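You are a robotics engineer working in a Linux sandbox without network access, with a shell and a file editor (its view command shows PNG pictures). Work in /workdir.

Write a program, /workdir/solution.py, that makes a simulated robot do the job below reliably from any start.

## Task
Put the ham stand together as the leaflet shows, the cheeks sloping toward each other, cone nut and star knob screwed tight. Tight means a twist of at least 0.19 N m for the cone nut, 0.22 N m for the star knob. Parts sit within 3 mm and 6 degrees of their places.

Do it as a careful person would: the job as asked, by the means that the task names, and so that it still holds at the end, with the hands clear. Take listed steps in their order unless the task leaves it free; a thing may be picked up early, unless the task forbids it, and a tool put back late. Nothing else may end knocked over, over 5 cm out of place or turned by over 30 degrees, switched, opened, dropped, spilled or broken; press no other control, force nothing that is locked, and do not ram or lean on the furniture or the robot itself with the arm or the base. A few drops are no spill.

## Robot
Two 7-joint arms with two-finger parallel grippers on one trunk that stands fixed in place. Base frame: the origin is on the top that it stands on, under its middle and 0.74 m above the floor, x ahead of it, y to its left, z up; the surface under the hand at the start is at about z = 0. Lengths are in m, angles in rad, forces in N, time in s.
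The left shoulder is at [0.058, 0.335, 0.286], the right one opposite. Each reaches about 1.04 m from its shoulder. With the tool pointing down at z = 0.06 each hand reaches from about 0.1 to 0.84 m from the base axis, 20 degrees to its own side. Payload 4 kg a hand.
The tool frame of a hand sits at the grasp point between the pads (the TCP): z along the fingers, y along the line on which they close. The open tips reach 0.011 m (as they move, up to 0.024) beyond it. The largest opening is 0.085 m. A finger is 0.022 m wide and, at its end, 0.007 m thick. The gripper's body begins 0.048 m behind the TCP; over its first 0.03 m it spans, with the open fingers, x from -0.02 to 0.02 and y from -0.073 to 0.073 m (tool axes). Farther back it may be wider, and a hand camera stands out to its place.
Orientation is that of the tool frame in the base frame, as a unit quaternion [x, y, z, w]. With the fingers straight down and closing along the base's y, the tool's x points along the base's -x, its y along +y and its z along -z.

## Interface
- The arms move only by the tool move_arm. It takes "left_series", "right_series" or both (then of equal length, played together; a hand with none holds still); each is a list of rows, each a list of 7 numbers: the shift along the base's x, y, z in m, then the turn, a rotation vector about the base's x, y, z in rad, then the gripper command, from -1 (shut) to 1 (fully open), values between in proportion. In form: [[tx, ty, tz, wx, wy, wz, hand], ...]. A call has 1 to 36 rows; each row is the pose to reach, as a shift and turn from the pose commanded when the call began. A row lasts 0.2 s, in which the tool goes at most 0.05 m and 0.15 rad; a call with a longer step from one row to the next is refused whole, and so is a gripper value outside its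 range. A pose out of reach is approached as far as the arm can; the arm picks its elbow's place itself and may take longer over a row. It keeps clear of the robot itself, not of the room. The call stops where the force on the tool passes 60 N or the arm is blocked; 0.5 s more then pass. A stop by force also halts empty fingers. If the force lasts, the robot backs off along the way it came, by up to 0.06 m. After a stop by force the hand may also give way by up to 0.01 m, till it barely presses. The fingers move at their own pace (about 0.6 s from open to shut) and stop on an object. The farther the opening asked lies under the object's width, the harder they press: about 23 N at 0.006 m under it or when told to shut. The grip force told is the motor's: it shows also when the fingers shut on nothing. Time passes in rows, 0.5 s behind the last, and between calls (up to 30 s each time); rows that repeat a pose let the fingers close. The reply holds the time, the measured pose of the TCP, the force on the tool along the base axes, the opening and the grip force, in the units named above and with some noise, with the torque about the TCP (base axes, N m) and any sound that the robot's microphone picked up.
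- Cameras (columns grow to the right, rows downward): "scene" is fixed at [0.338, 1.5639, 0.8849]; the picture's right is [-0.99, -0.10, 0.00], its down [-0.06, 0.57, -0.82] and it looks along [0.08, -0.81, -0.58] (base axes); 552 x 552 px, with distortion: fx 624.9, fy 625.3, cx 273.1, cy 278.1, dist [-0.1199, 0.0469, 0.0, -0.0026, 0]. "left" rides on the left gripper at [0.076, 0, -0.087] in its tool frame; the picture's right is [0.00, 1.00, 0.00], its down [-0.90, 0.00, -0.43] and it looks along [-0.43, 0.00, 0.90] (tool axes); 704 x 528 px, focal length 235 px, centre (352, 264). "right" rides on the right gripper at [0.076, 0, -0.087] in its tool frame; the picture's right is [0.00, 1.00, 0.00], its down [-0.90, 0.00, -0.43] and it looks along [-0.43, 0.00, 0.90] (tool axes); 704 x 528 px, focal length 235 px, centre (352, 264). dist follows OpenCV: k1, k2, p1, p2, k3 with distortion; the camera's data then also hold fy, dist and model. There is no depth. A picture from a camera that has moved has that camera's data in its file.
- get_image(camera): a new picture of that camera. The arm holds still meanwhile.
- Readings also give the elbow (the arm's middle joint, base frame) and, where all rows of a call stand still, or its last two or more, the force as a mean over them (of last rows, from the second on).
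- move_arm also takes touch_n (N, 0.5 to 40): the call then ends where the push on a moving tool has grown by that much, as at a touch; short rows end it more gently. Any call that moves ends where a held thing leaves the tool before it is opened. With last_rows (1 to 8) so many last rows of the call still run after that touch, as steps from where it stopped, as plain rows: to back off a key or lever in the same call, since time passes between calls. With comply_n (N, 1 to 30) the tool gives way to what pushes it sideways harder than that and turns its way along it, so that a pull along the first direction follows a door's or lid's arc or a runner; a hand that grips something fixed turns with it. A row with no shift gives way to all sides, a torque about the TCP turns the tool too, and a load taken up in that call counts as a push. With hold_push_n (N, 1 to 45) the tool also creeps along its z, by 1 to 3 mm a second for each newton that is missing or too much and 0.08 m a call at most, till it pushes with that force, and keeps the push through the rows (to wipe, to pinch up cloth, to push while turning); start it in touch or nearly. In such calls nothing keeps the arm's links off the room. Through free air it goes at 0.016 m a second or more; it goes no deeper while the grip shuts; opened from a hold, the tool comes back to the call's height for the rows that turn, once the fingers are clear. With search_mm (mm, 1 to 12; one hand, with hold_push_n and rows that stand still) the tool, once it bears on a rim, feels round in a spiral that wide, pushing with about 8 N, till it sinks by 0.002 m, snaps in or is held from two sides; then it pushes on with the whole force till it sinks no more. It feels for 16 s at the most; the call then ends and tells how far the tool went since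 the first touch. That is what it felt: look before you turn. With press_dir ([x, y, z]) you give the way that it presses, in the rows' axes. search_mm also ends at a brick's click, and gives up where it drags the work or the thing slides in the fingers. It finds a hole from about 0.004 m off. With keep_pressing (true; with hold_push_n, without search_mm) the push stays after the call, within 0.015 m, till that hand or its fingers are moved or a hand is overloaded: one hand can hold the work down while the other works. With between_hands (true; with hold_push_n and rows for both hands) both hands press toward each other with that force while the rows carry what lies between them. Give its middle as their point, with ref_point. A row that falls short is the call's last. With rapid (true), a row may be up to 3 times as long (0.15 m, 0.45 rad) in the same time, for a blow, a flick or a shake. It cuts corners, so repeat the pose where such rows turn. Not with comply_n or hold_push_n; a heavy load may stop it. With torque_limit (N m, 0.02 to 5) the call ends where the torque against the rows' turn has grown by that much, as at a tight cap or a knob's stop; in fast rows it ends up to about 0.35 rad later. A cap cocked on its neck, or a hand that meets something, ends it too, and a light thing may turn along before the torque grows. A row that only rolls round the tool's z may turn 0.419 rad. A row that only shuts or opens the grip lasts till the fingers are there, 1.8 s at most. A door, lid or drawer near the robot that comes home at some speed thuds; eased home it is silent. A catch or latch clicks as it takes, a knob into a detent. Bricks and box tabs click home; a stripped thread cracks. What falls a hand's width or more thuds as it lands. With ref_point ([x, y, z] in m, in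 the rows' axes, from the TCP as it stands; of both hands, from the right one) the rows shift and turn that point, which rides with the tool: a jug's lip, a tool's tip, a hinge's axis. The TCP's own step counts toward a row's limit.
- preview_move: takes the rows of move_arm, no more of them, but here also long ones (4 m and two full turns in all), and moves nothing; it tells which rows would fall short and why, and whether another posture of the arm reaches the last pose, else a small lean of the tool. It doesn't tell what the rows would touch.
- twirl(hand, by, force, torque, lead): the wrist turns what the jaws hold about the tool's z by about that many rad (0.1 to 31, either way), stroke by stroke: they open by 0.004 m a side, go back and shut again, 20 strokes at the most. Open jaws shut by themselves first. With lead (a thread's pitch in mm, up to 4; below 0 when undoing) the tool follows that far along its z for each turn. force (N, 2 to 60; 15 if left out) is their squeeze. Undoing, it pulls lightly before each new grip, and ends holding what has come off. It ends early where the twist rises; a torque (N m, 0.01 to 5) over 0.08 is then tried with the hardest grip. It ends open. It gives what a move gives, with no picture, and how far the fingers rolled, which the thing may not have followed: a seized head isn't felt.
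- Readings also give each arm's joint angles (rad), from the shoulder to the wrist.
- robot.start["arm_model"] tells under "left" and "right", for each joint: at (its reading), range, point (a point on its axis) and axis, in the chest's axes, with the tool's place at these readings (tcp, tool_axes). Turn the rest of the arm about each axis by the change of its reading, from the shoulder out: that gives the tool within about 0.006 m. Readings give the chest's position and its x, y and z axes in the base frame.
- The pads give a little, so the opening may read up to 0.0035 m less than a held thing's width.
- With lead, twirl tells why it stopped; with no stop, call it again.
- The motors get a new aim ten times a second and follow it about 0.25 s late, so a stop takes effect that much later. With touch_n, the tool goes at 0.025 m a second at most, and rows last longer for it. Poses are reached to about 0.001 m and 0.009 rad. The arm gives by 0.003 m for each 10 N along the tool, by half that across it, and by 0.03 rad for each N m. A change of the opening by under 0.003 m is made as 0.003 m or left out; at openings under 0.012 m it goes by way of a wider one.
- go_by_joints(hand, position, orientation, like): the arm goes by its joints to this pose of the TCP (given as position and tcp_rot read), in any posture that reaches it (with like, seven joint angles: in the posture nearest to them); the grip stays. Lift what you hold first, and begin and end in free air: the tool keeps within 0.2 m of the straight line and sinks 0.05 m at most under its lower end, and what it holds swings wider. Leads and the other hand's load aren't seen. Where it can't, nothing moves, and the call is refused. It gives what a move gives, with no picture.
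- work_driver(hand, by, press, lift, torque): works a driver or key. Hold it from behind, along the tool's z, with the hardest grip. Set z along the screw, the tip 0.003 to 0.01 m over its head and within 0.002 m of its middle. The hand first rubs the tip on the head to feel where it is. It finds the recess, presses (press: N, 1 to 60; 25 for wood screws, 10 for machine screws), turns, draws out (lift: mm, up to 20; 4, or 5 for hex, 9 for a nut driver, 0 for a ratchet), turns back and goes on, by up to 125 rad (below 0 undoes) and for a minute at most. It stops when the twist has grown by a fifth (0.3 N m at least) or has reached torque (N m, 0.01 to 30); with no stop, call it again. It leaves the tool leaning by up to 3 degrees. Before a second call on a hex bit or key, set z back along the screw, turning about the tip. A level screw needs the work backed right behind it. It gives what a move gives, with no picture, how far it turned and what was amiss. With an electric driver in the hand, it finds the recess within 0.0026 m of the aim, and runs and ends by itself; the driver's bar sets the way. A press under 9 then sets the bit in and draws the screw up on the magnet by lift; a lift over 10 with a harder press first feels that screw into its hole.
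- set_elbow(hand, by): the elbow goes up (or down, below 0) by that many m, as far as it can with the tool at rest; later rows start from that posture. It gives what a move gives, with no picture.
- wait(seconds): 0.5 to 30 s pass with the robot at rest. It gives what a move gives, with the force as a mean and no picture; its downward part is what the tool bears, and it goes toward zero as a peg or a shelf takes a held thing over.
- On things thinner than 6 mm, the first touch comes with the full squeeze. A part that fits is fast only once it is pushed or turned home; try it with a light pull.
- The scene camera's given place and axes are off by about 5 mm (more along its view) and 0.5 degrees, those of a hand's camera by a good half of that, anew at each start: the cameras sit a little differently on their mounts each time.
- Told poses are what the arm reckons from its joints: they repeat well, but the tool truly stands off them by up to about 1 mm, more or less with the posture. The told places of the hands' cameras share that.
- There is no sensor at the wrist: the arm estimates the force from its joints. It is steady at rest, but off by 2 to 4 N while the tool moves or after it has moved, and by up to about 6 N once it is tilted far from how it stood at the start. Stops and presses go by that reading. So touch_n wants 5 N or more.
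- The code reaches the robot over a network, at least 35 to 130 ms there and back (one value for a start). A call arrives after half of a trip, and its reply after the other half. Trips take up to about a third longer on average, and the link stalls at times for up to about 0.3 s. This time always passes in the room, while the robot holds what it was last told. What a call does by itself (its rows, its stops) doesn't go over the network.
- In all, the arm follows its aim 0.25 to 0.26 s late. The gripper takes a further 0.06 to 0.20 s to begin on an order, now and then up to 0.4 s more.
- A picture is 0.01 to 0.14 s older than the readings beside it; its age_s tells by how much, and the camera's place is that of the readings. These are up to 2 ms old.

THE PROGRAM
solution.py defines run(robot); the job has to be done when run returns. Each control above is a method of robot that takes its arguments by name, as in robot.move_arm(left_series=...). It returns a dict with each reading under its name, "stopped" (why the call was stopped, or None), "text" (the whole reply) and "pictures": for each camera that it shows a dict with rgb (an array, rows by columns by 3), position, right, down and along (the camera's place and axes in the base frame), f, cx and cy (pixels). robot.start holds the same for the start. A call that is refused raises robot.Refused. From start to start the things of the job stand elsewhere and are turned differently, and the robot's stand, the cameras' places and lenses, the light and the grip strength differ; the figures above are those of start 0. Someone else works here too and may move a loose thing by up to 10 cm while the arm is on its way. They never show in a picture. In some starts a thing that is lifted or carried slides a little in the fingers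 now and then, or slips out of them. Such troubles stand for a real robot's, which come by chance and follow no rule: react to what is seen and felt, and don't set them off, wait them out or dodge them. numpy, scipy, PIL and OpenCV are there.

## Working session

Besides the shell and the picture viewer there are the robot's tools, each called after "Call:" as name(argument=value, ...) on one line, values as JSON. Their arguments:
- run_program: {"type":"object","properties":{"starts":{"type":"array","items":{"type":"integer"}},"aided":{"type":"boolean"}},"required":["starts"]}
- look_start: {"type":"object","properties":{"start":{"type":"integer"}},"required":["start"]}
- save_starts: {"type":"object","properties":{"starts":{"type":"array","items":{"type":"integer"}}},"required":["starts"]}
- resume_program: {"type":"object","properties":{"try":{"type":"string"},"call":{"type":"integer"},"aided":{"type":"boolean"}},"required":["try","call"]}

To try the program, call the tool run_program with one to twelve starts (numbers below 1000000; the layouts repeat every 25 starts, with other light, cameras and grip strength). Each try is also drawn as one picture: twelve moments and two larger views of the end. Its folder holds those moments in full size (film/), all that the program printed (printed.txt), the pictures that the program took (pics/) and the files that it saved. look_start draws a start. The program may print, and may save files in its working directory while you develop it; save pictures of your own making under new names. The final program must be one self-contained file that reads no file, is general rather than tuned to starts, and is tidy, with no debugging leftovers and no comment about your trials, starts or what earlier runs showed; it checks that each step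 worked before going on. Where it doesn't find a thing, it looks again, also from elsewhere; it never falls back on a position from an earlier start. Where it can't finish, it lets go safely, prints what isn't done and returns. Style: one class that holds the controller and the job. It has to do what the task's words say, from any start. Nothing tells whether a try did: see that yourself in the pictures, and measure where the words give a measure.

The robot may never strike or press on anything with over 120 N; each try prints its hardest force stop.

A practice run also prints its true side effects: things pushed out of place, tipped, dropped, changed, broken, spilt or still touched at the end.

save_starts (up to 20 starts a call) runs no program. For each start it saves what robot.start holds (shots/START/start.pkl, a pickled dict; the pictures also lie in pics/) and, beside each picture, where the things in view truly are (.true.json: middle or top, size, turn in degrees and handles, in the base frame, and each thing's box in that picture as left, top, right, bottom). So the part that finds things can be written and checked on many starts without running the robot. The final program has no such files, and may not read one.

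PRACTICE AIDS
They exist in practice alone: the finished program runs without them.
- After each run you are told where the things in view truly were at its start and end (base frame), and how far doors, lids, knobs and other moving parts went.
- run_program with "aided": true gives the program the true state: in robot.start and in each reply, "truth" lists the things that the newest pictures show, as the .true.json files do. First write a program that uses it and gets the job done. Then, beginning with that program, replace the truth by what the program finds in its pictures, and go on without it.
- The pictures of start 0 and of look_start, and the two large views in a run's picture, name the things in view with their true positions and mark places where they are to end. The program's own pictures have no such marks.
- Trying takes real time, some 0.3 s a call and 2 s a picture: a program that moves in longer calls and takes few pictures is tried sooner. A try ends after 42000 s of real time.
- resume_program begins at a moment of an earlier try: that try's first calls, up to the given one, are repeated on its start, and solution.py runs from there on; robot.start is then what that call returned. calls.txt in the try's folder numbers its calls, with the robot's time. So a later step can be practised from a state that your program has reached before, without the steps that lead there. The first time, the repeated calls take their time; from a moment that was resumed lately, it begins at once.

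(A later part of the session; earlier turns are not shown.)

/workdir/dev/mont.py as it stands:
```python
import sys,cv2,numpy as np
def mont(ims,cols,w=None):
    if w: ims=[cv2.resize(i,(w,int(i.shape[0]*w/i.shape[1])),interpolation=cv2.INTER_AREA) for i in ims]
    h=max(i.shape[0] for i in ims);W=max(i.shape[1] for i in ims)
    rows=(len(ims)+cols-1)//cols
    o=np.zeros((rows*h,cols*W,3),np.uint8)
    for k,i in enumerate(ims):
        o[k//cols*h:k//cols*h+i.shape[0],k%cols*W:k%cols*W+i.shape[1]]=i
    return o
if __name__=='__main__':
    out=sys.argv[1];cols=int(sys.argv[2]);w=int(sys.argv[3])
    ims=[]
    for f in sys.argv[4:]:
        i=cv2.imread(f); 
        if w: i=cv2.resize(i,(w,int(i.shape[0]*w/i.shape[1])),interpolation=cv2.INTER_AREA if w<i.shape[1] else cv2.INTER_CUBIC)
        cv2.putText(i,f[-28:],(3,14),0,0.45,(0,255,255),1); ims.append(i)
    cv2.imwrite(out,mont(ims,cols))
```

```bash
cd /workdir; cat dev/src/f_finding.py dev/src/g_planning.py
```

```text
    # ------------------------------------------------------------ looking

    def view_from(self, camera):
        """A camera's newest picture as a view, which knows what the robot hides in it."""
        view = make_view(self.state["pictures"][camera])
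        view.mount, view.aim = self.mounts[camera], None
        view.screens = [(np.eye(4), MAST, 0)] + [(np.eye(4), self.arm_solids(hand), 0) for hand in HANDS if hand != camera]
        view.held = {load.thing.name: load.thing.place for load in self.loads.values() if load}
        if camera in HANDS:
            view.screens += [(self.tool(camera), hand_screens(self.opening(camera)), 0.7 * MM),
                             (pose(self.shoulders[camera] * (1, 1, 0)), COLUMN, 0)]
        return view

    def look(self, camera):
        self.order("get_image", camera=camera)
        return self.view_from(camera)

    def among(self, views, thing, searching=False):
        """Views in which the other known things hide what stands behind them."""
        found = []
        for view in views:
            others = [(view.held.get(other.name, other.place), other.kind.model, 0.5 * MM)
                      for other in self.things.values() if other is not thing]
            found.append(Record(**{**vars(view), "screens": view.screens + others}))
            if searching:
                found[-1].depth = depth_map(found[-1])
                if not view.cues:
                    read_cues(view)
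        return found

    def viewpoints(self, hand, point, distance):
        """Tool poses from which the hand's camera faces a point, and what each one costs."""
        lean, bearing, roll, farther = np.reshape(np.meshgrid(
            (0, 0.3, 0.6), np.arange(8) * np.pi / 4, np.arange(12) * np.pi / 6, (1, 1.2, 1.5, 2)), (4, -1))
        tools = spin(bearing) @ spin(lean, Y) @ spin(roll - bearing) @ spin(np.pi, X)
        eyes = tools @ CAMERA
        tools[:, :3, 3] = point - distance * farther[:, None] * eyes[:, :3, 2] - eyes[:, :3, 3]
        gaps, slack = self.room(hand, tools, self.body(hand), self.obstacles(hand))
        costs = np.where((gaps > 0.025) & (slack > 0.1), 4 * (farther - 1) + 1 - slack.clip(None, 1), np.inf)
        others = [(thing.place, thing.kind.bulk, 0.01) for thing in self.things.values()
                  if length((middle_of(thing.kind, thing.place) - point)[:2]) > 0.03]
        costs += 3 * hidden((tools @ CAMERA)[:, :3, 3], point + 0.02 * Z, others)
        return tools, costs + 0.15 * length(turn_between(self.tool(hand), tools))

    def view_of(self, hand, point, distance, earlier=(), steep=1.0):
        """Takes the camera to face a point, if it can from above, and unlike earlier views."""
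        tools, costs = self.viewpoints(hand, point, distance)
        eyes = tools @ CAMERA
        costs += 3 * steep * eyes[:, 2, 2]
        alike = [view.told for view in earlier if view.aim is not None and length(view.aim - point) < 0.1]
        if alike:
            costs -= np.min([4 * length(eyes[:, :3, 2] - told[:3, 2]).clip(0, 0.6)
                             + 0.3 * length(turn_between(told, eyes)) for told in alike], axis=0)
        for choice in np.argsort(costs)[:4]:
            if np.isfinite(costs[choice]) and self.travel(hand, tools[choice]):
                break
        view = self.look(hand)
        view.aim = point
        return view

    def least_seen(self, views, centre, radius):
        """The spot on the table, about a centre, that is most worth another look."""
        spots = centre * (1, 1, 0) + radius * np.reshape(np.mgrid[-1:1:25j, -1:1:25j, 0:1], (3, -1)).T
        spots += np.outer(self.ground(spots) + 0.02, Z)
        need = np.exp(-2 * (length((spots - centre)[:, :2]) / radius) ** 2) * (spots[:, 0] > -0.1)
        need *= clearance(spots[:, None], 0, [obstacle(thing.place, thing.kind.bulk) for thing in self.things.values()]) > 0
        for view in self.among(views, None):
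            local = carry(inverse(eye_of(view)), spots)
            shown = project(view, local)[1] & ~hidden(spots, eye_of(view)[:3, 3], view.screens)
            need *= np.exp(-view.focal * shown / length(local) / 400)
        need = ndimage.gaussian_filter(need.reshape(25, 25), 1.5).ravel()
        for view in views:
            if view.aim is not None:
                need *= length(spots - view.aim).clip(0, 0.15)
        return spots[need.argmax()]

    def calibrate(self, views):
        """Finds how a camera sits on its hand, from views of the board taken from several sides."""
        board = self.things["board"]
        place = fit(board.kind.model, board.place, self.among(views, board), (0.01, 0.01, 0.001, 0, 0, 0.05),
                    reaches=(14, 10, 8, 6, 4, 3, 2, 2, 2, 2), calibrate=True)[0]
        self.note(board, settle(board.kind, variants(board.kind, place[None]), self.among(views, board, True), LYING)[0])

    def take_turn(self, hand):
        """Makes a hand the working one. On its first turn it calibrates its camera."""
        if hand != self.working:
            self.require(self.park(HANDS[hand == "left"]), "the idle hand can't make way")
            self.working = hand
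        if hand not in self.calibrated:
            views = []
            for _ in range(6):
                views.append(self.view_of(hand, self.things["board"].place[:3, 3] + 0.04 * Z, 0.25, views, 0))
            self.calibrate(views)
            self.calibrated.add(hand)

    def nearer_hand(self, point):
        return min(HANDS, key=lambda hand: length((point - self.shoulders[hand])[:2]) - 0.3 * (hand == self.working))

    # ------------------------------------------------------------ finding things

    def note(self, thing, place):
        """Notes where a thing is; what has been built goes along with the board."""
        if thing.kind.name == "board":
            for part in self.built.values():
                part.place = place @ inverse(thing.place) @ part.place
        thing.place = place
        self.things[thing.name] = thing

    def ground(self, spots):
        """How high a part would lie at these spots: on the table, the board, a block or the stand's arm."""
        heights = np.zeros(len(spots))
        for thing in self.things.values():
            if thing.name in ("board", "block", "holder") or thing is self.built.get("arm"):
                corner, frame = thing.kind.model.solids[0].max(axis=0), thing.place
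                over = (np.abs((spots - frame[:3, 3])[:, :2] @ frame[:2, :2]) < corner[:2]).all(axis=1)
                heights[over] = np.maximum(heights[over], frame[2, 3] + corner[2])
        return heights

    def scatter(self, kind, spots, tumbled):
        """Guesses of how a thing lies at these spots: on one of its sides, or if it has tumbled, leaning on something."""
        count, chance = len(spots), self.chance
        rests = chance.integers(len(kind.rests), size=count)
        places = spin(chance.uniform(0, 2 * np.pi, count)) @ kind.rests[rests]
        heights = self.ground(spots) * bool(kind.grips)
        heights -= kind.tenon * ((heights > 0) & (rests == 0) & (chance.uniform(size=count) < 0.7))
        if tumbled:
            places = pose(turn=chance.normal(size=(count, 3)) * 0.35) @ places
            low = carry(places, kind.outline[::len(kind.outline) // 40 + 1])[..., 2].min(axis=1)
            heights = chance.uniform(0, heights + 0.01) - low
        return pose(spots + np.outer(heights, Z)) @ places

    def seek(self, thing, views, centre, radius, tumbled=False):
        """The place within a radius at which the views show a thing best, and the merit of that place."""
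        kind, views, chance = thing.kind, self.among(views, thing, True), self.chance
        count, size = int(3000 + 50000 * radius), 0.004 + 0.1 * min(kind.radius, 0.12)
        spots = centre * (1, 1, 0) + radius * np.sqrt(chance.uniform(size=(count, 1))) * (
            spin(chance.uniform(0, 2 * np.pi, count))[:, :3, 0])
        spots = np.vstack([centre * (1, 1, 0), spots[on_table(spots, kind.radius + 0.03, views) | (self.ground(spots) > 0)]])
        spots = spots[np.argsort(-likeness(kind, self.scatter(kind, spots, tumbled), views, 2 * size, 12))]
        spots = spots[np.sort(np.unique((spots / size).round(), axis=0, return_index=True)[1])[:500]]
        spots = np.resize(spots, (10000, 3)) + chance.normal(size=(10000, 3)) * (size, size, 0)
        places = climb(kind, self.scatter(kind, spots, tumbled), views, np.array([1, 1, *[tumbled] * 3, 1]), chance)
        return settle(kind, variants(kind, places), views, LOOSE if tumbled else LYING)

    def survey(self):
        """Finds the board, then the other things round it, from above anything that may stand on the table."""
        board, middle = Record(name="board", kind=KINDS["board"]), np.array([0.45, 0, 0])
        views = [self.view_from(camera) for camera in self.state["pictures"]]
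        for hand in HANDS:
            self.wake(hand)
        for _ in range(8):
            place, merit = self.seek(board, views, middle, 0.8)
            if merit > LIKELY:
                break
            spot = self.least_seen(views, middle, 0.7)
            views.append(self.view_of(self.nearer_hand(spot), spot, 0.42, views))
        self.require(merit > LIKELY, "the board was not found")
        self.note(board, place)
        hand = self.nearer_hand(place[:3, 3])
        self.park(HANDS[hand == "left"])
        self.working = hand

        missing = [Record(name=name, kind=KINDS[name]) for name in ("leaflet", "block", "holder")]
        missing += [Record(name=step.name, kind=step.kind) for step in sorted(STEPS, key=lambda step: -step.kind.radius)]
        views = []
        while missing and len(views) < 18:
            for _ in range(3 if views else 6):
                views.append(self.view_of(hand, self.least_seen(views, board.place[:3, 3], 0.55), 0.4, views))
            self.calibrate(views)
            for thing in missing:
                place, merit = self.seek(thing, views, board.place[:3, 3], 0.6 if thing.name == "leaflet" else 0.8)
                if merit > LIKELY:
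                    self.note(thing, place)
                    self.track(thing, views)
            missing = [thing for thing in missing if thing.name not in self.things]
        lost = [thing.name for thing in missing if thing.kind.grips]
        self.require(not lost, "not found: " + ", ".join(lost))
        self.unseen = []

    def track(self, thing, views):
        """Corrects a thing's place from some views. Tells whether they confirm it."""
        raised = thing.name == "board" or thing.kind.grips and self.ground(middle_of(thing.kind, thing.place)[None])[0]
        flat = None if raised else laid_flat(thing.kind, thing.place)
        place, freedom = (thing.place, LYING) if flat is None else (flat, FLAT)
        views, found = self.among(views, thing), []
        for shift in MM * np.vstack([(0, 0, 0), ring(3.5, 0, 5), ring(7, 0, 7)]):
            fitted, support = fit(thing.kind.model, pose(shift) @ place, views, freedom)
            found.append((support - 10 * length((fitted - place)[:3, 3]), fitted))
            if found[-1][0] > 0.62:
                break
        support, place = max(found, key=lambda each: each[0])
        if support > 0.35:
            self.note(thing, place)
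        return support > 0.35

    def regain(self, thing, views, spread, freedom, pivot, earlier=()):
        """The best place for a thing that may have slid or turned a little about a pivot, and its merit."""
        kind, views, guess = thing.kind, self.among(views, thing, True), thing.place
        for share in (1, 0.6, 0.3, 0.15):
            slips = self.chance.normal(size=(1500, 6)) * np.linspace(0, share, 1500)[:, None] ** 0.5 * spread
            tried = pivot @ pose(slips[:, :3], slips[:, 3:]) @ inverse(pivot) @ guess
            guess = tried[likeness(kind, tried, views, 0.003 * share).argmax()]
        turned = pivot @ pose(turn=np.outer((0.35, -0.35), spread[3:])) @ inverse(pivot) @ thing.place
        return settle(kind, [thing.place, *earlier, guess, *turned], views, freedom, pivot, [thing.place, *earlier])

    def search(self, thing, views, radius):
        """The best place for a thing and its merit: about where it was, or else upset or moved by up to a radius."""
        centre = middle_of(thing.kind, thing.place)
        place, merit = self.regain(thing, views, NUDGED, LYING, pose(centre))
        ways = [lambda: self.seek(thing, views, centre, radius)]
        if thing.kind.grips:
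            ways += [lambda: self.regain(thing, views, UPSET, LOOSE, pose(centre)),
                     lambda: self.seek(thing, views, centre, radius, True)]
        for way in ways:
            if merit < SURE and (other := way())[1] > merit + 0.03:
                place, merit = other
        return place, merit

    def locate(self, thing):
        """Looks closely at a thing, and if it is not where it should be, further and further round. Returns the close views."""
        kind, views = thing.kind, []
        centre = aim = middle_of(kind, thing.place)
        reach = 0.12 + kind.radius
        self.unseen = [obstacle(pose(centre * (1, 1, 0)), hulls([lathe((reach / MM, 0), (reach / MM, kind.height / MM))]))]
        try:
            for radius in np.linspace(0.12, 0.75, 10):
                target = self.least_seen(views, centre, radius) if aim is None else aim
                hand = self.nearer_hand(target)
                self.take_turn(hand)
                if not self.loads[hand]:
                    self.set_jaws(hand, FULL_OPENING)
                for _ in range(1 if aim is None else 2):
                    views.append(self.view_of(hand, target, 0.3 if aim is None else 0.17 + 0.8 * kind.radius, views))
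                place, merit = self.search(thing, views, radius)
                middle = middle_of(kind, place)
                close = aim is not None and length((middle - aim)[:2]) < 0.05
                if merit > LIKELY and close:
                    self.note(thing, place)
                    self.track(thing, views[-2:])
                    return views[-2:]
                aim = middle if merit > 0.7 * LIKELY and not close else None
            raise LookupError(f"the {thing.name} was not found")
        finally:
            self.unseen = []


    # ------------------------------------------------------------ choosing grips

    def strain(self, hand, thing, tools, openings):
        """What it costs to have the hand open round a thing at these poses; infinite where it can't be."""
        costs, obstacles = np.full(tools.shape[:-2], np.inf), self.obstacles(hand, [thing.name])
        within = (tools[..., 2, 3] - 0.1 * tools[..., 2, 2] > 0.05) & (posture(self.shoulders[hand], tools).slack > 0)
        for opening in np.unique(openings):
            able = within & np.equal(openings, opening)
            both = np.stack([tools[able], tools[able] @ pose(-STAND_OFF * Z)])
            gaps, slack = self.room(hand, both, hand_balls(opening), obstacles)
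            strain = 2 * (1 - slack).clip(0) ** 2 + 150 * (0.008 - gaps).clip(0) + 0.5 * (hand != self.working)
            costs[able] = np.where((gaps > 0.0003) & (slack > 0), strain, np.inf).max(axis=0)
        for tried in self.tried_grips:
            near = length(tools[..., :3, 3] - tried[:3, 3]) < 0.02
            costs[near] += 1.5 * (dot(tools[near][:, :3, 1:3], tried[:3, 1:3]).sum(axis=1) > 1.98)
        return costs

    def grip_costs(self, hand, thing, grips, places, putting=False):
        """For each place, look-alike turn and grip of a thing, the cost of taking it there or of putting it there."""
        tools = np.array([grip.held if putting else grip.tool for grip in grips])
        tools = pose(0.004 * putting * Z) @ places[..., None, None, :, :] @ thing.kind.twins[:, None] @ tools
        costs = self.strain(hand, thing, tools, [grip.width + RELEASE if putting else grip.opening for grip in grips])
        # A camera that hangs under the hand faces the thing squarely, and can't see it tip in the fingers.
        return costs + 8 * putting * (-tools[..., 2, 0]).clip(0)

    def seat(self, step):
        """Where a step's part belongs. The seat stands upright, whatever play its parent has."""
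        seat = self.things[step.parent].place @ step.seat
        return righted(seat, seat[:3, 2], carry(seat, step.mouth[None])[0])

    def seat_costs(self, hand, thing, grips, step):
        """For each look-alike turn and grip of a thing, the cost of seating it."""
        seats = np.array([pose(height * Z) @ self.seat(step) for height in (-0.002, step.travel + HOVER)])
        return self.grip_costs(hand, thing, grips, seats, True).max(axis=0) + [grip.cost for grip in grips]

    def free_spots(self, thing):
        """Places on the table with room round them, between the parts, where a thing can be set down."""
        others = [other for other in self.things.values() if other is not thing]
        corners = np.array([other.place[:2, 3] for other in self.things.values()] + [(0.3, 0)])
        spots = np.reshape(np.meshgrid(np.arange(0.2, 0.75, 0.03), np.arange(-0.7, 0.7, 0.03), 0.02), (3, -1)).T
        edges = ConvexHull(corners).equations
        spots = spots[(spots[:, :2] @ edges[:, :2].T + edges[:, 2]).max(axis=1) < 0]
        gaps = np.min([clearance(spots[:, None] + Z, 0, [obstacle(pose(Z) @ other.place, other.kind.bulk)], 0.12)
                       for other in others], axis=0)
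        reach = np.min([np.abs(length(spots - shoulder * (1, 1, 0)) - 0.48) for shoulder in self.shoulders.values()], axis=0)
        merit, chosen = gaps - 0.2 * reach, []
        while len(chosen) < 6 and np.isfinite(merit).any():
            chosen.append(spots[merit.argmax()] * (1, 1, 0))
            merit[length(spots - spots[merit.argmax()]) < 0.08] = -np.inf
        return np.array(chosen)

    def stops(self, thing, step):
        """Poses in which a thing can lie on free spots, the cost of getting it from each one to its seat,
        and for each hand and grip the cost of going by way of the best stop."""
        kind, turns = thing.kind, spin(np.arange(12) * np.pi / 6)
        stops = np.array([pose(spot) @ turn @ rest for spot in self.free_spots(thing) for rest in kind.rests
                          for turn in turns[:1 if kind.round and abs(rest[2, 2]) > 0.99 else 12]])
        corners = carry(stops, kind.outline[::len(kind.outline) // 60 + 1]) + 0.02 * Z
        stops = stops[clearance(corners, 0, self.obstacles(self.working, [thing.name])) > 0.01]
        puts, takes = (np.array([self.grip_costs(hand, thing, kind.grips, stops, putting).min(axis=1) for hand in HANDS])
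                       for putting in (True, False))
        onward = seats = np.array([self.seat_costs(hand, thing, kind.grips, step).min(axis=0) for hand in HANDS])
        for _ in range(3):
            rest = REGRIP_COST + (takes + onward[:, None]).min(axis=(0, 2))
            by_stop = (puts + rest[:, None]).min(axis=1, initial=np.inf) + [0.3 * grip.cost for grip in kind.grips]
            onward = np.minimum(seats, by_stop)
        return stops, rest, by_stop

    def rough_grips(self, thing):
        """Grips with the jaws level, for a thing that leans or is hard to reach. They only serve to move it."""
        lean, bearing, roll = np.reshape(np.meshgrid(np.arange(6) * 0.25, np.arange(12) * np.pi / 6,
                                                     np.arange(24) * np.pi / 12), (3, -1))
        axes = spin(bearing) @ spin(lean, Y) @ spin(roll - bearing) @ spin(np.pi, X)
        axes = axes[np.abs(axes[:, 2, 1]) < 0.3]
        found = []
        for heart, back in itertools.product(carry(thing.place, thing.kind.hearts), (0.012, 0.018)):
            tools = inverse(thing.place) @ pose(heart) @ axes
            local = carry(inverse(tools), thing.kind.outline)
            between = (np.abs(local[..., 0]) < 0.016) & (local[..., 2] < 0.03 - back)
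            low, high = (np.where(between, side * local[..., 1], 0).max(axis=1) for side in (-1, 1))
            palm = (np.abs(local[..., 0]) < 0.06) & (np.abs(local[..., 1]) < 0.05) & (local[..., 2] < -0.035 - back)
            for index in np.flatnonzero((low + high < 0.076) & (low + high > 0.008) & ~palm.any(axis=1)):
                tool, width = tools[index] @ pose((0, (high - low)[index] / 2, -back)), (low + high)[index].round(3)
                found.append(Record(tool=tool, held=tool, width=width, opening=min(width.round(2) + 0.014, FULL_OPENING),
                                    cost=3 * REGRIP_COST + 60 * width + 100 * back))
        return found

    def plan(self, thing, step):
        """The best hand and grip for a thing: to take it straight to its seat, or else to a stop on the table."""
        grips = thing.kind.grips
        picks = np.array([self.grip_costs(hand, thing, grips, thing.place) for hand in HANDS])
        onward = np.array([self.seat_costs(hand, thing, grips, step).min(axis=0) for hand in HANDS])
        direct = np.isfinite(onward)
        if (picks + onward[:, None]).min() > REGRIP_COST:
            by_stop = self.stops(thing, step)[2]
            direct, onward = onward < by_stop, np.minimum(onward, by_stop)
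        costs = picks + onward[:, None]
        if not np.isfinite(costs.min()) and (rough := self.rough_grips(thing)):
            grips, direct = rough, np.zeros((2, len(rough)), bool)
            tools = thing.place @ np.array([grip.tool for grip in grips])
            costs = np.array([[self.strain(hand, thing, tools, [grip.opening for grip in grips])] for hand in HANDS])
            costs += [grip.cost for grip in grips]
        hand, twin, grip = np.unravel_index(costs.argmin(), costs.shape)
        return Record(cost=costs.min(), hand=HANDS[hand], twin=thing.kind.twins[twin], grip=grips[grip],
                      direct=direct[hand, grip])

    def plan_turning(self, thing, step):
        """The best hand and pose for turning a screwed part: upright if that can be, with room for a whole stroke."""
        grip, height, options = thing.kind.grips[0], max((thing.place - self.seat(step))[2, 3], 0), []
        upright = self.seat(step) @ folds(24) @ grip.tool
        pads = pose(carry(upright[0], (fingertip(grip.width) - 0.006) * Z[None])[0])
        for hand, lean in itertools.product(HANDS, np.radians([0, 2, 4, 5, 6, 7, 8, 9, 10, 12])):
            across = np.cross(unit((pads[:3, 3] - self.shoulders[hand]) * (1, 1, 0)), Z)
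            tools = pads @ spin(lean, across) @ inverse(pads) @ upright
            costs = ndimage.maximum_filter1d(self.strain(hand, thing, tools, grip.opening), 11, mode="wrap") + 30 * lean
            options.append(Record(cost=costs.min(), hand=hand, grip=grip, height=height,
                                  tool=pose(height * Z) @ tools[costs.argmin()]))
        return min(options, key=lambda option: option.cost)
```

```bash
cd /workdir; cat dev/src/h_job.py; cat dev/aid.py
```

```text
    # ------------------------------------------------------------ taking and putting down

    def pick(self, thing, plan):
        """Takes a thing and lifts it clear."""
        hand, grip = plan.hand, plan.grip
        self.require(np.isfinite(plan.cost), f"no hand can get at the {thing.name}")
        self.take_turn(hand)
        self.screwed.pop(thing.name, None)
        thing.place = expected = thing.place @ plan.twin
        self.tried_grips.append(expected @ grip.tool)
        self.set_jaws(hand, max(grip.opening, 0.06))
        self.require(self.travel(hand, expected @ grip.tool @ pose(-STAND_OFF * Z)), f"the {thing.name} is out of reach")
        seen = self.track(thing, [self.look(hand)])
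        shift, turn, _ = misfit(thing.kind, thing.place, expected)
        self.require(seen and length(shift) < 0.012 and turn < 0.2, f"the {thing.name} is not where it was seen")
        tool = thing.place @ grip.tool
        self.set_jaws(hand, grip.opening)
        self.glide(hand, tool @ pose(-0.06 * Z))
        self.require(not self.glide(hand, tool, touch_n=10), f"the way to the {thing.name} is blocked")
        self.set_jaws(hand, 0)
        self.require(abs(self.opening(hand) - grip.width) < 0.005 or grip.cost > REGRIP_COST, f"the grip missed the {thing.name}")
        self.loads[hand] = Record(thing=thing, width=self.opening(hand) + 0.001, place=inverse(grip.held), grip=grip)
        self.glide(hand, pose(0.045 * Z) @ tool, 0.008, rest=1)

    def measure_load(self, hand):
        """Measures how the thing lies in the fingers now. Returns the view."""
        load, view = self.loads[hand], self.look(hand)
        as_taken = self.tool(hand) @ inverse(load.grip.held)
        place, merit = self.regain(load.thing, [view], SLIDING, GRIPPED, self.tool(hand), [as_taken])
        self.require(merit > DOUBTFUL, f"the {load.thing.name} can't be made out in the fingers")
        load.place, load.thing.place = inverse(self.tool(hand)) @ place, place
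        view.held[load.thing.name] = place
        return view

    def grip_now(self, hand):
        load = self.loads[hand]
        return Record(held=inverse(load.place), width=load.width, cost=0.0)

    def handiest(self, hand, places, costs):
        """Among places for the carried thing, the one that is cheapest when the way there is counted too."""
        self.require(np.isfinite(costs).any(), f"there is no way to put the {self.loads[hand].thing.name} there")
        best = np.argsort(costs)[:24]
        tools = (self.tool(hand), *places[best] @ inverse(self.loads[hand].place))
        polar = np.array([to_polar(self.shoulders[hand], tool) for tool in tools])
        return best[np.argmin(costs[best] + 0.5 * polar_span(polar[1:] - polar[0]))]

    def let_go(self, hand):
        """Opens the fingers a little and draws the hand back along them."""
        self.loads[hand] = None
        self.set_jaws(hand, max(self.jaws[hand], self.opening(hand) + RELEASE))
        self.glide(hand, self.tool(hand) @ pose(-STAND_OFF * Z), 0.01, rest=1)

    def lower(self, hand, depth):
        """Lets the hand sink till what it carries touches. Tells whether it did."""
        return bool(self.nudge(hand, -depth * Z, 0.002, touch_n=6))

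    def set_down(self, hand, step):
        """Lays the carried thing on the table: in the way that is best for the next grip, or else as it hangs."""
        load, thing = self.loads[hand], self.loads[hand].thing
        stops, rest, _ = self.stops(thing, step)
        hanging = pose(-middle_of(thing.kind, thing.place)) @ thing.place
        hanging = pose(-lowest(thing.kind, hanging) * Z) @ hanging
        others = [pose(spot) @ turn @ hanging for spot in self.free_spots(thing) for turn in folds(12)]
        stops, rest = np.vstack([stops, others]), np.append(rest.clip(None, 20), np.full(len(others), 30))
        costs = self.grip_costs(hand, thing, [self.grip_now(hand)], stops, True)[..., 0] + rest[:, None]
        stops = (stops[:, None] @ thing.kind.twins).reshape(-1, 4, 4)
        stop = stops[self.handiest(hand, stops, costs.ravel())]
        hover = pose(0.025 * Z) @ stop
        self.require(self.travel(hand, hover @ inverse(load.place)), "the way to a free spot is blocked")
        with contextlib.suppress(RuntimeError):
            self.measure_load(hand)
        if apart(thing.place, hover) > 0.005:
            self.travel(hand, hover @ inverse(load.place))
        self.lower(hand, lowest(thing.kind, thing.place) + 0.004)
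        self.let_go(hand)

    # ------------------------------------------------------------ putting parts together

    def vantage(self, hand, tool, mouth):
        """A pose beside the given one, from which the camera sees the mouth of a seat past the carried thing."""
        load = self.loads[hand]
        shifts = MM * lathe((0, 25), (20, 20), (40, 20), (60, 20), count=8)
        tools = pose(shifts) @ tool
        gaps, slack = self.room(hand, tools, self.body(hand), self.obstacles(hand))
        covered = [hidden(mouth + MM * lathe((10, 0), (22, 0), count=12), (each @ CAMERA)[:3, 3],
                          [(each @ load.place, load.thing.kind.model, 0.002), (each, hand_screens(load.width), 0.002)]).mean()
                   for each in tools]
        return tools[np.argmin(covered + 6 * length(shifts) + 2 * (gaps < 0.006) + 2 * (slack < 0.05))]

    def line_up(self, hand, step):
        """Brings the carried thing right over its seat, after seeing both in one picture. Returns the seat."""
        load, thing, parent = self.loads[hand], self.loads[hand].thing, self.things[step.parent]
        lift = pose((step.travel + HOVER) * Z)
        for _ in range(4):
            costs = self.seat_costs(hand, thing, [self.grip_now(hand)], step)[:, 0]
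            twin = thing.kind.twins[self.handiest(hand, self.seat(step) @ thing.kind.twins, costs)]
            planned = lift @ self.seat(step) @ twin @ inverse(load.place)
            self.require(self.travel(hand, self.vantage(hand, planned, carry(self.seat(step), step.mouth[None]))),
                         f"the {thing.name} can't be carried to its place")
            self.require(self.track(parent, [self.measure_load(hand)]), f"the {parent.name} is not where it was")
            seat, measured = self.seat(step) @ twin, load.place
            if apart(lift @ seat @ inverse(measured), planned) < 0.008:
                self.glide(hand, lift @ seat @ inverse(measured), 0.008, rest=1)
                self.measure_load(hand)
                if length(load.place[:3, 3] - measured[:3, 3]) < 0.002:
                    load.place = measured
                    return seat
        raise RuntimeError(f"the {thing.name} doesn't stay still in the fingers")

    def tap(self, hand, seat, spot):
        """Lowers the carried thing till it touches, at a spot beside its seat. Returns where it came to rest."""
        load = self.loads[hand]
        height = (load.thing.place - seat)[2, 3]
        self.glide(hand, pose(spot + height * Z) @ seat @ inverse(load.place), rest=1)
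        aside = (load.thing.place - seat)[:3, 3] * (1, 1, 0)
        self.lower(hand, height + 0.005)
        return aside, (load.thing.place - seat)[2, 3]

    def feel_in(self, hand, step, seat):
        """Taps the carried thing down where its seat most likely is, then beside that, till it goes in.

        The jaws centre a thing between them, so the doubt is greatest along their faces.
        """
        grid = MM * np.reshape(np.mgrid[-4:4:25j, -7:7:43j, 0:1], (3, -1)).T
        jaws = spin(heading(self.tool(hand)[:3, 1]))
        spots, belief = carry(jaws, grid), 1 / (1 + length(grid / (0.0013, 0.0019, 1)) ** 2) ** 2
        catches = np.exp(-(length(grid[:, None] - grid) / CATCH) ** 4)
        misses = []
        if step.thread:
            misses.append(self.tap(hand, seat, 0.007 * jaws[:3, 0])[1])
            self.nudge(hand, 0.005 * Z)
        for _ in range(24):
            aside, height = self.tap(hand, seat, spots[np.argmax(catches @ belief)])
            if height < (np.median(misses) - 0.0015 if step.thread else step.rim - 0.0045):
                return
            misses.append(height)
            belief *= 1 - 0.9 * np.exp(-(length(spots - aside) / CATCH) ** 4)
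            self.nudge(hand, 0.005 * Z)
        raise RuntimeError(f"the {self.loads[hand].thing.name} doesn't go in")

    def insert(self, hand, step):
        """Puts the carried thing into its seat, or a screwed one on to its thread, and lets go once it is seen there."""
        thing = self.loads[hand].thing
        seat = self.line_up(hand, step)
        self.feel_in(hand, step, seat)
        if not step.thread and (thing.place - seat)[2, 3] > 0.002:
            self.nudge(hand, -((thing.place - seat)[2, 3] + 0.004) * Z, 0.001, touch_n=12)
        with contextlib.suppress(RuntimeError):
            self.measure_load(hand)
        shift, turn = misfit(thing.kind, thing.place, seat)[:2]
        self.require(length(shift[:2]) < 0.008 and turn < 0.25 and shift[2] < step.rim + (0.003 if step.thread else -0.003),
                     f"the {thing.name} did not go in")
        self.let_go(hand)

    def tighten(self, thing, step, plan):
        """Grips a screwed part from above and turns it till the twist has risen."""
        hand, parent = plan.hand, self.things[step.parent]
        tool = inverse(parent.place) @ plan.tool
        self.take_turn(hand)
        self.set_jaws(hand, 0.06)
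        self.require(self.travel(hand, parent.place @ tool @ pose(-0.05 * Z)), f"the {thing.name} is out of reach")
        self.require(self.track(parent, [self.look(hand)]), f"the {parent.name} is not where it was")
        self.set_jaws(hand, plan.grip.opening)
        self.require(not self.glide(hand, parent.place @ tool, touch_n=10), f"the way to the {thing.name} is blocked")
        self.screwed[step.name] = False
        self.screwed[step.name] = self.twirl(hand, step.thread, plan.height)
        self.let_go(hand)

    def twirl(self, hand, thread, height):
        """Screws what is between the fingers down by its height. Tells whether the twist rose well over what makes it tight.

        A rise counts once it is felt again, or once the fingers have rolled for more than the thread's length.
        """
        start, rolled, rises, least = self.tool(hand)[:3, 3], 0.0, 0, thread.tight + 0.04
        for call in range(11):
            self.order("twirl", hand=hand, by=8, lead=thread.pitch, force=60 if rises else 20,
                       torque=thread.firm if call < 9 else least)
            self.jaws[hand] = self.opening(hand)
            self.require(self.opening(hand) > 0.02, "the fingers came off the part")
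            slipped = re.search(r"at about ([\d.]+) N m", self.state["text"])
            rises += "rose to the torque" in self.state["text"] or bool(slipped and float(slipped[1]) >= least)
            rolled += self.state["fingers rolled"]
            if rises + (rolled > 45) >= 2:
                return True
            sunk = min(height, thread.pitch * MM * rolled / (2 * np.pi))
            self.nudge(hand, start - sunk * Z - self.tool(hand)[:3, 3], rest=1)
        return False

    # ------------------------------------------------------------ the job

    def inspect(self, thing, step):
        """Finds a thing. Tells whether it is in line with its seat, and whether it is down in that too."""
        parent, views = self.things[step.parent], self.locate(thing)
        if length(misfit(thing.kind, thing.place, self.seat(step))[0]) < 0.04 and not self.track(parent, views):
            self.locate(parent)
        shift, turn, twin = misfit(thing.kind, thing.place, self.seat(step))
        thing.place = thing.place @ inverse(twin)
        leeway = 2.5 if step.name in self.screwed else 1.5 if step.thread else 1
        in_line = length(shift[:2]) < 0.003 * leeway and turn < 0.1 * leeway and shift[2] < step.rim
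        return in_line, in_line and shift[2] < 0.0027

    def review(self):
        """Looks over the work, and finds anew whatever is no longer where it was."""
        board = self.things["board"]
        self.set_jaws(self.working, FULL_OPENING)
        view = self.view_of(self.working, board.place[:3, 3], 0.42)

        def gone(thing):
            return likeness(thing.kind, thing.place[None], self.among([view], thing, True), 0.004, benefit=1) < DOUBTFUL

        if gone(board):
            self.locate(board)
        for step in STEPS:
            if gone(self.things[step.name]) and not self.inspect(self.things[step.name], step)[1]:
                self.built.pop(step.name, None)

    def recover(self, step):
        """Frees the working hand after a trouble: it lays down what it carries and draws back."""
        hand = self.working
        with contextlib.suppress(RuntimeError):
            if self.loads[hand]:
                self.glide(hand, pose(0.04 * Z) @ self.tool(hand), 0.008, rest=1)
                with contextlib.suppress(RuntimeError):
                    self.measure_load(hand)
                return self.set_down(hand, step)
        if self.loads[hand]:
            self.lower(hand, 0.3)
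        self.let_go(hand)

    def shift(self, thing, step, plan):
        """Moves a thing to a free spot on the table."""
        self.pick(thing, plan)
        with contextlib.suppress(RuntimeError):
            self.measure_load(plan.hand)
        self.set_down(plan.hand, step)

    def clear_way(self, thing, step, planner):
        """Moves aside the loose part that keeps the hands from a thing."""
        loose = [other for other in STEPS if other is not step and other.name not in self.built]
        for other in sorted(loose, key=lambda other: length((self.things[other.name].place - thing.place)[:2, 3]))[:3]:
            blocker = self.things.pop(other.name)
            helps = np.isfinite(planner(thing, step).cost)
            self.things[other.name] = blocker
            if helps:
                self.locate(blocker)
                self.shift(blocker, other, self.plan(blocker, other))
                return self.locate(blocker)
        raise RuntimeError(f"no hand can get at the {thing.name}")

    def advance(self, step):
        """Looks how far a step has got, and does what comes next in it."""
        thing = self.things[step.name]
        in_line, down = self.inspect(thing, step)
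        if down and (not step.thread or self.screwed.get(step.name)):
            thing.place, self.built[step.name] = self.seat(step), thing
            return self.review()
        on_thread = in_line and step.thread
        planner = self.plan_turning if on_thread else self.plan
        plan = planner(thing, step)
        if not np.isfinite(plan.cost):
            self.clear_way(thing, step, planner)
        elif on_thread:
            self.tighten(thing, step, plan)
        elif plan.direct:
            self.pick(thing, plan)
            self.measure_load(plan.hand)
            self.insert(plan.hand, step)
        else:
            self.shift(thing, step, plan)

    def assemble(self):
        """Works at the first step of the leaflet that is not done, till all are."""
        troubles = (RuntimeError, LookupError, self.robot.Refused)
        tries = {step.name: 18 for step in STEPS}
        while step := next((step for step in STEPS if step.name not in self.built), None):
            self.require(tries[step.name] > 0, f"the {step.name} could not be put in its place")
            tries[step.name] -= 1
            try:
                self.advance(step)
            except troubles as trouble:
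                print(f"{step.name}: {trouble}; trying again")
                tries[step.name] -= 6 * isinstance(trouble, LookupError)
                with contextlib.suppress(*troubles):
                    self.recover(step)
                    self.review()

    def work(self):
        try:
            self.survey()
            self.assemble()
        except (RuntimeError, LookupError, self.robot.Refused) as trouble:
            print(f"Stopped: {trouble}")
        for hand in HANDS:
            with contextlib.suppress(RuntimeError, self.robot.Refused):
                self.park(hand)
        missing = [step.name for step in STEPS if step.name not in self.built]
        print("Not done: " + ", ".join(missing) if missing else "The ham stand is put together.")


def run(robot):
    HamStand(robot).work()


# ================================================================ development only
import pickle, time, traceback
np.set_printoptions(precision=4, suppress=True, linewidth=200)
TRUE_KINDS = {"ham stand board": "board", "stand post": "post", "stand arm": "arm", "hoof rest": "hoof", "side cheek": "cheek",
              "steel dish": "dish", "cone nut": "nut", "star knob": "knob", "cheek holder": "holder", "parts block": "block", "leaflet": "leaflet"}


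def true_place(t):
    k = TRUE_KINDS[t["name"]]
    K = KINDS[k]
    yaw = np.radians(t["yaw"] + (180 if k == "cheek" else 0))
    if k == "nut" and t["tilt"] > 45:
        return pose((*t["centre"][:2], 0), (0, 0, yaw)) @ K.rests[1]
    if k == "leaflet":
        return pose((*t["centre"][:2], 0), (0, 0, yaw))
    p = pose(t["centre"], (0, 0, yaw)) @ pose(-K.middle)
    if abs(p[2, 3]) < .0015: p[2, 3] = 0
    return p


def brief(T):
    return f"{T[:3,3].round(4)} z{T[:3,2].round(3)} yaw {np.degrees(heading(T[:3,0])):.2f}"


def overlay(pairs, view, size=420, pad=14, whole=False):
    P = []
    for model, place in pairs:
        e = visible_edges(model, place, view, 2.0)
        P.append(project(view, carry(inverse(eye_of(view)) @ place, e.points))[0])
    px = P[0]
    if not len(px) or whole: px = np.array([[0, 0], view.rgb.shape[1::-1]])
    c = (px.min(0) + px.max(0)) / 2; s = size / ((px.max(0) - px.min(0)).max() + 2 * pad)
    M = np.array([[s, 0, size / 2 - s * c[0]], [0, s, size / 2 - s * c[1]]])
    im = cv2.warpAffine(np.ascontiguousarray(view.rgb[..., ::-1]), M, (size, size), flags=cv2.INTER_CUBIC)
    for px, col in zip(P, [(0, 255, 0), (255, 0, 255), (0, 255, 255)] * 9):
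        for p in px * s + M[:, 2]: cv2.circle(im, (int(p[0] * 16), int(p[1] * 16)), 12, col, -1, cv2.LINE_AA, 4)
    return im


SHOTS, LAST_FIT, _fit = [], [], fit


def fit(*a, **k):
    LAST_FIT.append(_fit(*a, **k)); del LAST_FIT[:-20]; return LAST_FIT[-1]


_out = open("log.txt", "w") if __name__ == "<run_path>" else None
say = print


def print(*a, **k):
    say(*a, **k, file=_out, flush=True)


def mm(v):
    return "[" + " ".join(f"{1000 * x:.1f}" for x in v) + "]"


class Dev(HamStand):
    loud = False

    def __init__(self, robot):
        super().__init__(robot)
        self.calls, self.pics, self.truth, self.troubles = 0, [], {}, []
        self.note_truth()

    def note_truth(self):
        for t in self.state.get("truth") or []:
            k = TRUE_KINDS.get(t["name"])
            if k == "cheek":
                old = [n for n in self.truth if n.startswith("cheek")]
                d = [np.linalg.norm(np.subtract(self.truth[n]["centre"], t["centre"])) for n in old]
                k = old[int(np.argmin(d))] if old and (min(d) < .02 or len(old) == 2) else "cheek" + str(len(old))
            if k: self.truth[k] = t

    def from_truth(self):
        names = dict(zip(["dish", "nut", "cheek0", "cheek1", "post", "arm", "knob", "hoof"], [s.name for s in STEPS]))
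        for n, t in self.truth.items():
            self.things[names.get(n, n)] = Record(name=names.get(n, n), kind=KINDS[TRUE_KINDS[t["name"]]], place=true_place(t))

    def terr(self, kind, place):
        corners = carry(place, np.vstack(kind.model.solids)); mid = carry(place, kind.middle[None])[0]
        T = [t for n, t in self.truth.items() if n.startswith(kind.name)]
        if not T: return f"at {mm(mid)} z{place[:3,2].round(2)}"
        t = min(T, key=lambda t: length(mid - t["centre"]))
        e = mid - t["centre"]
        tilt = np.degrees(np.arccos(np.clip(place[2, 2], -1, 1)))
        yaw = (np.degrees(heading(place[:3, 0])) - t["yaw"] + 45) % 90 - 45
        return f"err {mm(e)} tilt {tilt:.0f}/{t['tilt']} dyaw {0 if kind.round else yaw:.0f}" + (" <<<BAD" if length(e) > .008 and kind.name != "leaflet" else "")

    def shot(self, thing, place, view, text):
        im = overlay([(thing.kind.model, place)], view, 300, 25); cv2.putText(im, f"{len(SHOTS)} {thing.kind.name} {text}", (3, 14), 0, .5, (0, 255, 255), 1)
        SHOTS.append(cv2.imencode(".jpg", im)[1]); return f"#{len(SHOTS) - 1}"

    def seek(self, thing, views, centre, radius, tumbled=False):
        t = time.time(); place, merit = super().seek(thing, views, centre, radius, tumbled)
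        print(f"    seek {thing.name} v{len(views)} r{radius:.2f}{' tumbled' * tumbled} merit {merit:.2f}", self.terr(thing.kind, place), self.shot(thing, place, views[-1], f"{merit:.2f}"), f"{time.time()-t:.1f}s")
        return place, merit

    def regain(self, thing, views, spread, freedom, pivot, earlier=()):
        t = time.time(); place, merit = super().regain(thing, views, spread, freedom, pivot, earlier)
        d = inverse(pivot)[:3, :3] @ (carry(place, thing.kind.middle[None]) - carry(thing.place, thing.kind.middle[None]))[0]
        print(f"    {'inhand' if freedom is GRIPPED else 'regain'} {thing.name} merit {merit:.2f} moved {mm(d)} {np.degrees(length(turn_between(place, thing.place))):.1f}deg",
              self.terr(thing.kind, place), self.shot(thing, place, views[-1], f"{merit:.2f}"), f"{time.time()-t:.1f}s")
        return place, merit

    def track(self, thing, views):
        old = thing.place; LAST_FIT.clear(); ok = super().track(thing, views); place, support = next((f for f in LAST_FIT if f[0] is thing.place), max(LAST_FIT, key=lambda f: f[1]))
        print(f"    track {thing.name} {support:.2f}/{len(LAST_FIT)} moved {mm((place - old)[:3, 3])} {np.degrees(turn_between(old, place)).round(1)}", self.terr(thing.kind, place), self.shot(thing, place, views[-1], f"{support:.2f}"))
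        return ok

    def calibrate(self, views):
        super().calibrate(views); m = views[0].mount
        print("    calibrate", len(views), mm(m[:3, 3]), np.degrees(turn_between(np.eye(4), m)).round(2), self.terr(KINDS["board"], self.things["board"].place))

    def plan(self, thing, step):
        t = time.time(); p = super().plan(thing, step)
        tool = thing.place @ p.twin @ p.grip.tool
        print(f"   plan {step.name} {p.hand} cost {p.cost:.2f} direct {p.direct} grip {mm(p.grip.tool[:3,3])} z{p.grip.tool[:3,2].round(2)} w{p.grip.width} lean {np.degrees(np.arccos(-tool[2,2].clip(-1,1))):.0f} {time.time()-t:.1f}s")
        return p

    def inspect(self, thing, step):
        r = super().inspect(thing, step); shift, turn, _ = misfit(thing.kind, thing.place, self.seat(step))
        print(f"   inspect {step.name} {r[0]} {r[1]} {mm(shift)} {np.degrees(turn):.1f}deg"); return r

    def lower(self, hand, depth):
        r = super().lower(hand, depth); load = self.loads[hand]
        if getattr(self, "aim", None) is not None: print(f"    lower {r} {mm((load.thing.place - self.aim)[:3, 3])} F{self.force(hand)}")
        return r

    def feel_in(self, hand, step, seat):
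        self.aim = seat
        try: super().feel_in(hand, step, seat)
        finally: self.aim = None

    def recover(self, step):
        self.troubles.append(f"{step.kind.name}:{self.calls}"); print("!! TROUBLE", self.calls, traceback.format_exc().strip().split("\n")[-1]); super().recover(step)

    def advance(self, step):
        if step.name != getattr(self, "last_step", None): print("=====", step.name, "call", self.calls, "t", self.state["clock"])
        self.last_step = step.name; self.save(f"s{self.calls}"); super().advance(step)

    def locate(self, thing):
        print("   locate", thing.name, self.calls); return super().locate(thing)

    def set_down(self, hand, step):
        print("   set_down", self.calls); return super().set_down(hand, step)

    def review(self):
        print("   review", self.calls); super().review()

    def order(self, control, **a):
        self.calls += 1
        r = super().order(control, **a)
        self.note_truth()
        hand = a.get("hand") or ("left" if "left_series" in a else "right")
        if control == "get_image":
            self.pics.append(dict({k: v for k, v in self.state["pictures"][a["camera"]].items() if k != "rgb"}, camera=a["camera"], truth=self.state.get("truth"), call=self.calls,
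                                  state={k: v for k, v in self.state.items() if k.startswith(("left_", "right_"))}, things={n: t.place.copy() for n, t in self.things.items()},
                                  mount=self.mounts[a["camera"]].copy()))
        elif (r and "as much as was asked" not in r) or self.loud or ("reach" in self.state["text"] and control != "set_elbow") or control not in ("move_arm", "set_elbow"):
            extra = " | ".join(l for l in self.state["text"].split("\n") if not l.startswith(("left_", "right_", "chest", "clock", "left joints", "right joints")))
            print(f"  [{self.calls}] {control}", {k: v for k, v in a.items() if "series" not in k}, mm(self.state[hand + "_position"]), "F", self.state[hand + "_wrist_force"],
                  "T", self.state[hand + "_wrist_torque"], "w", self.opening(hand), self.state[hand + "_grasp_force"], extra)
        elif "sound" in self.state["text"]:
            print(f"  [{self.calls}] SOUND", [l for l in self.state["text"].split("\n") if "sound" in l])
        return r

    def travel(self, hand, goal):
        ok = super().travel(hand, goal)
        if not ok: print(f"  [{self.calls}] travel FAILED", hand, brief(goal), self.state[hand + "_joint angles"], f"slack {posture(self.shoulders[hand], goal).slack:.2f}")
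        return ok

    def save(self, name="state"):
        things = {n: (t.kind.name, t.place) for n, t in self.things.items()}
        pickle.dump(dict(things=things, built=list(self.built), mounts=self.mounts, jaws=self.jaws, working=self.working, calibrated=self.calibrated, screwed=self.screwed, calls=self.calls), open(f"{name}.pkl", "wb"))

    def restore(self, path):
        d = pickle.load(open(path, "rb"))
        self.things = {n: Record(name=n, kind=KINDS[k], place=p) for n, (k, p) in d.pop("things").items()}
        self.built = {n: self.things[n] for n in d.pop("built")}; self.unseen = []
        vars(self).update(d)

    def dump(self):
        pickle.dump(self.pics, open("pics.pkl", "wb")); pickle.dump(SHOTS, open("fits.pkl", "wb"))
        say("built", len(self.built), "calls", self.calls, "troubles", *self.troubles)


def run(robot):
    j = Dev(robot)
    try: j.work()
    except Exception: print(traceback.format_exc()); say(traceback.format_exc()[-400:])
    finally: j.dump()
```

```bash
cd /workdir; ls dev; cat dev/lib.py | head -80; cat dev/st.py
```

```text
aid.py
base.py
build.sh
col.py
cover.py
det1.py
dims.py
dims2.py
e1.py
ed.py
final.py
fits.py
ih2.py
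ih3.py
inhand.py
lay.py
lib.py
m1.py
m2.py
m3.py
m4.py
meas.py
mock.py
mont.py
mount0L.pkl
mount4L.pkl
moved.py
plantest.py
rt.py
src
src_ctx4
st.py
stats.py
truth.py
x1.py
x2.py
x3.py
import glob,sys,os
for f in sorted(glob.glob('/workdir/dev/src/*.py')):
    pass
_src=''.join(open(f).read() for f in sorted(glob.glob('/workdir/dev/src/*.py')))+open('/workdir/dev/aid.py').read()
open('/tmp/_all.py','w').write(_src)
exec(compile(_src,'/tmp/_all.py','exec'))
from mont import mont
def rundir(n): return glob.glob(f'/workdir/runs/{n:03d}_*' if isinstance(n,int) else f'/workdir/runs/{n[0]:03d}_start{n[1]}')[0]
class Pic(dict):
    def __missing__(s,k):
        if k!='rgb':raise KeyError(k)
        s['rgb']=cv2.imread(s['file'])[...,::-1];return s['rgb']
def pics(n):
    F=sorted(glob.glob(rundir(n)+'/pics/*.png'),key=lambda f:int(os.path.basename(f).split('_')[0]));P=pickle.load(open(rundir(n)+'/pics.pkl','rb'))
    return [Pic(p,file=f) for p,f in zip(P,F[len(F)-len(P):])]
def pic(n,call): return min(pics(n),key=lambda p:abs(p['call']-call))
def saved(n,name='state'): return Record(**pickle.load(open(rundir(n)+f'/{name}.pkl','rb')))
def tool_of(p):
    h=p['camera'];return pose(p['state'][h+'_position'],Rotation.from_quat(p['state'][h+'_tcp_rot']).as_rotvec())
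def view_of(p,mounts=None):
    v=make_view(p)
    v.mount=p.get('mount',np.eye(4)).copy() if mounts is None else mounts[p['camera']];v.held={};v.aim=None
    if p['camera'] in HANDS: v.screens=[(tool_of(p),hand_screens(p['state'][p['camera']+'_gripper_width']),0.0007)]
    return v
def show(ims,cols,f='/workdir/v/a.png'): cv2.imwrite(f,mont(ims,cols))
from lib import *
import lib
def job(run,call):
    """The job as it stood at a saved advance, with the arms as in the next picture."""
    d=rundir(run);P=[p for p in pics(run) if p['call']>=call][0]
    class R: start=dict(pickle.load(open('/workdir/shots/%d/start.pkl'%(run[1]%25),'rb')),**P['state'])
    j=Dev(R);j.restore(f'{d}/s{call}.pkl');j.state=R.start
    for n,q in P['things'].items(): j.things[n].place=q
    return j
```

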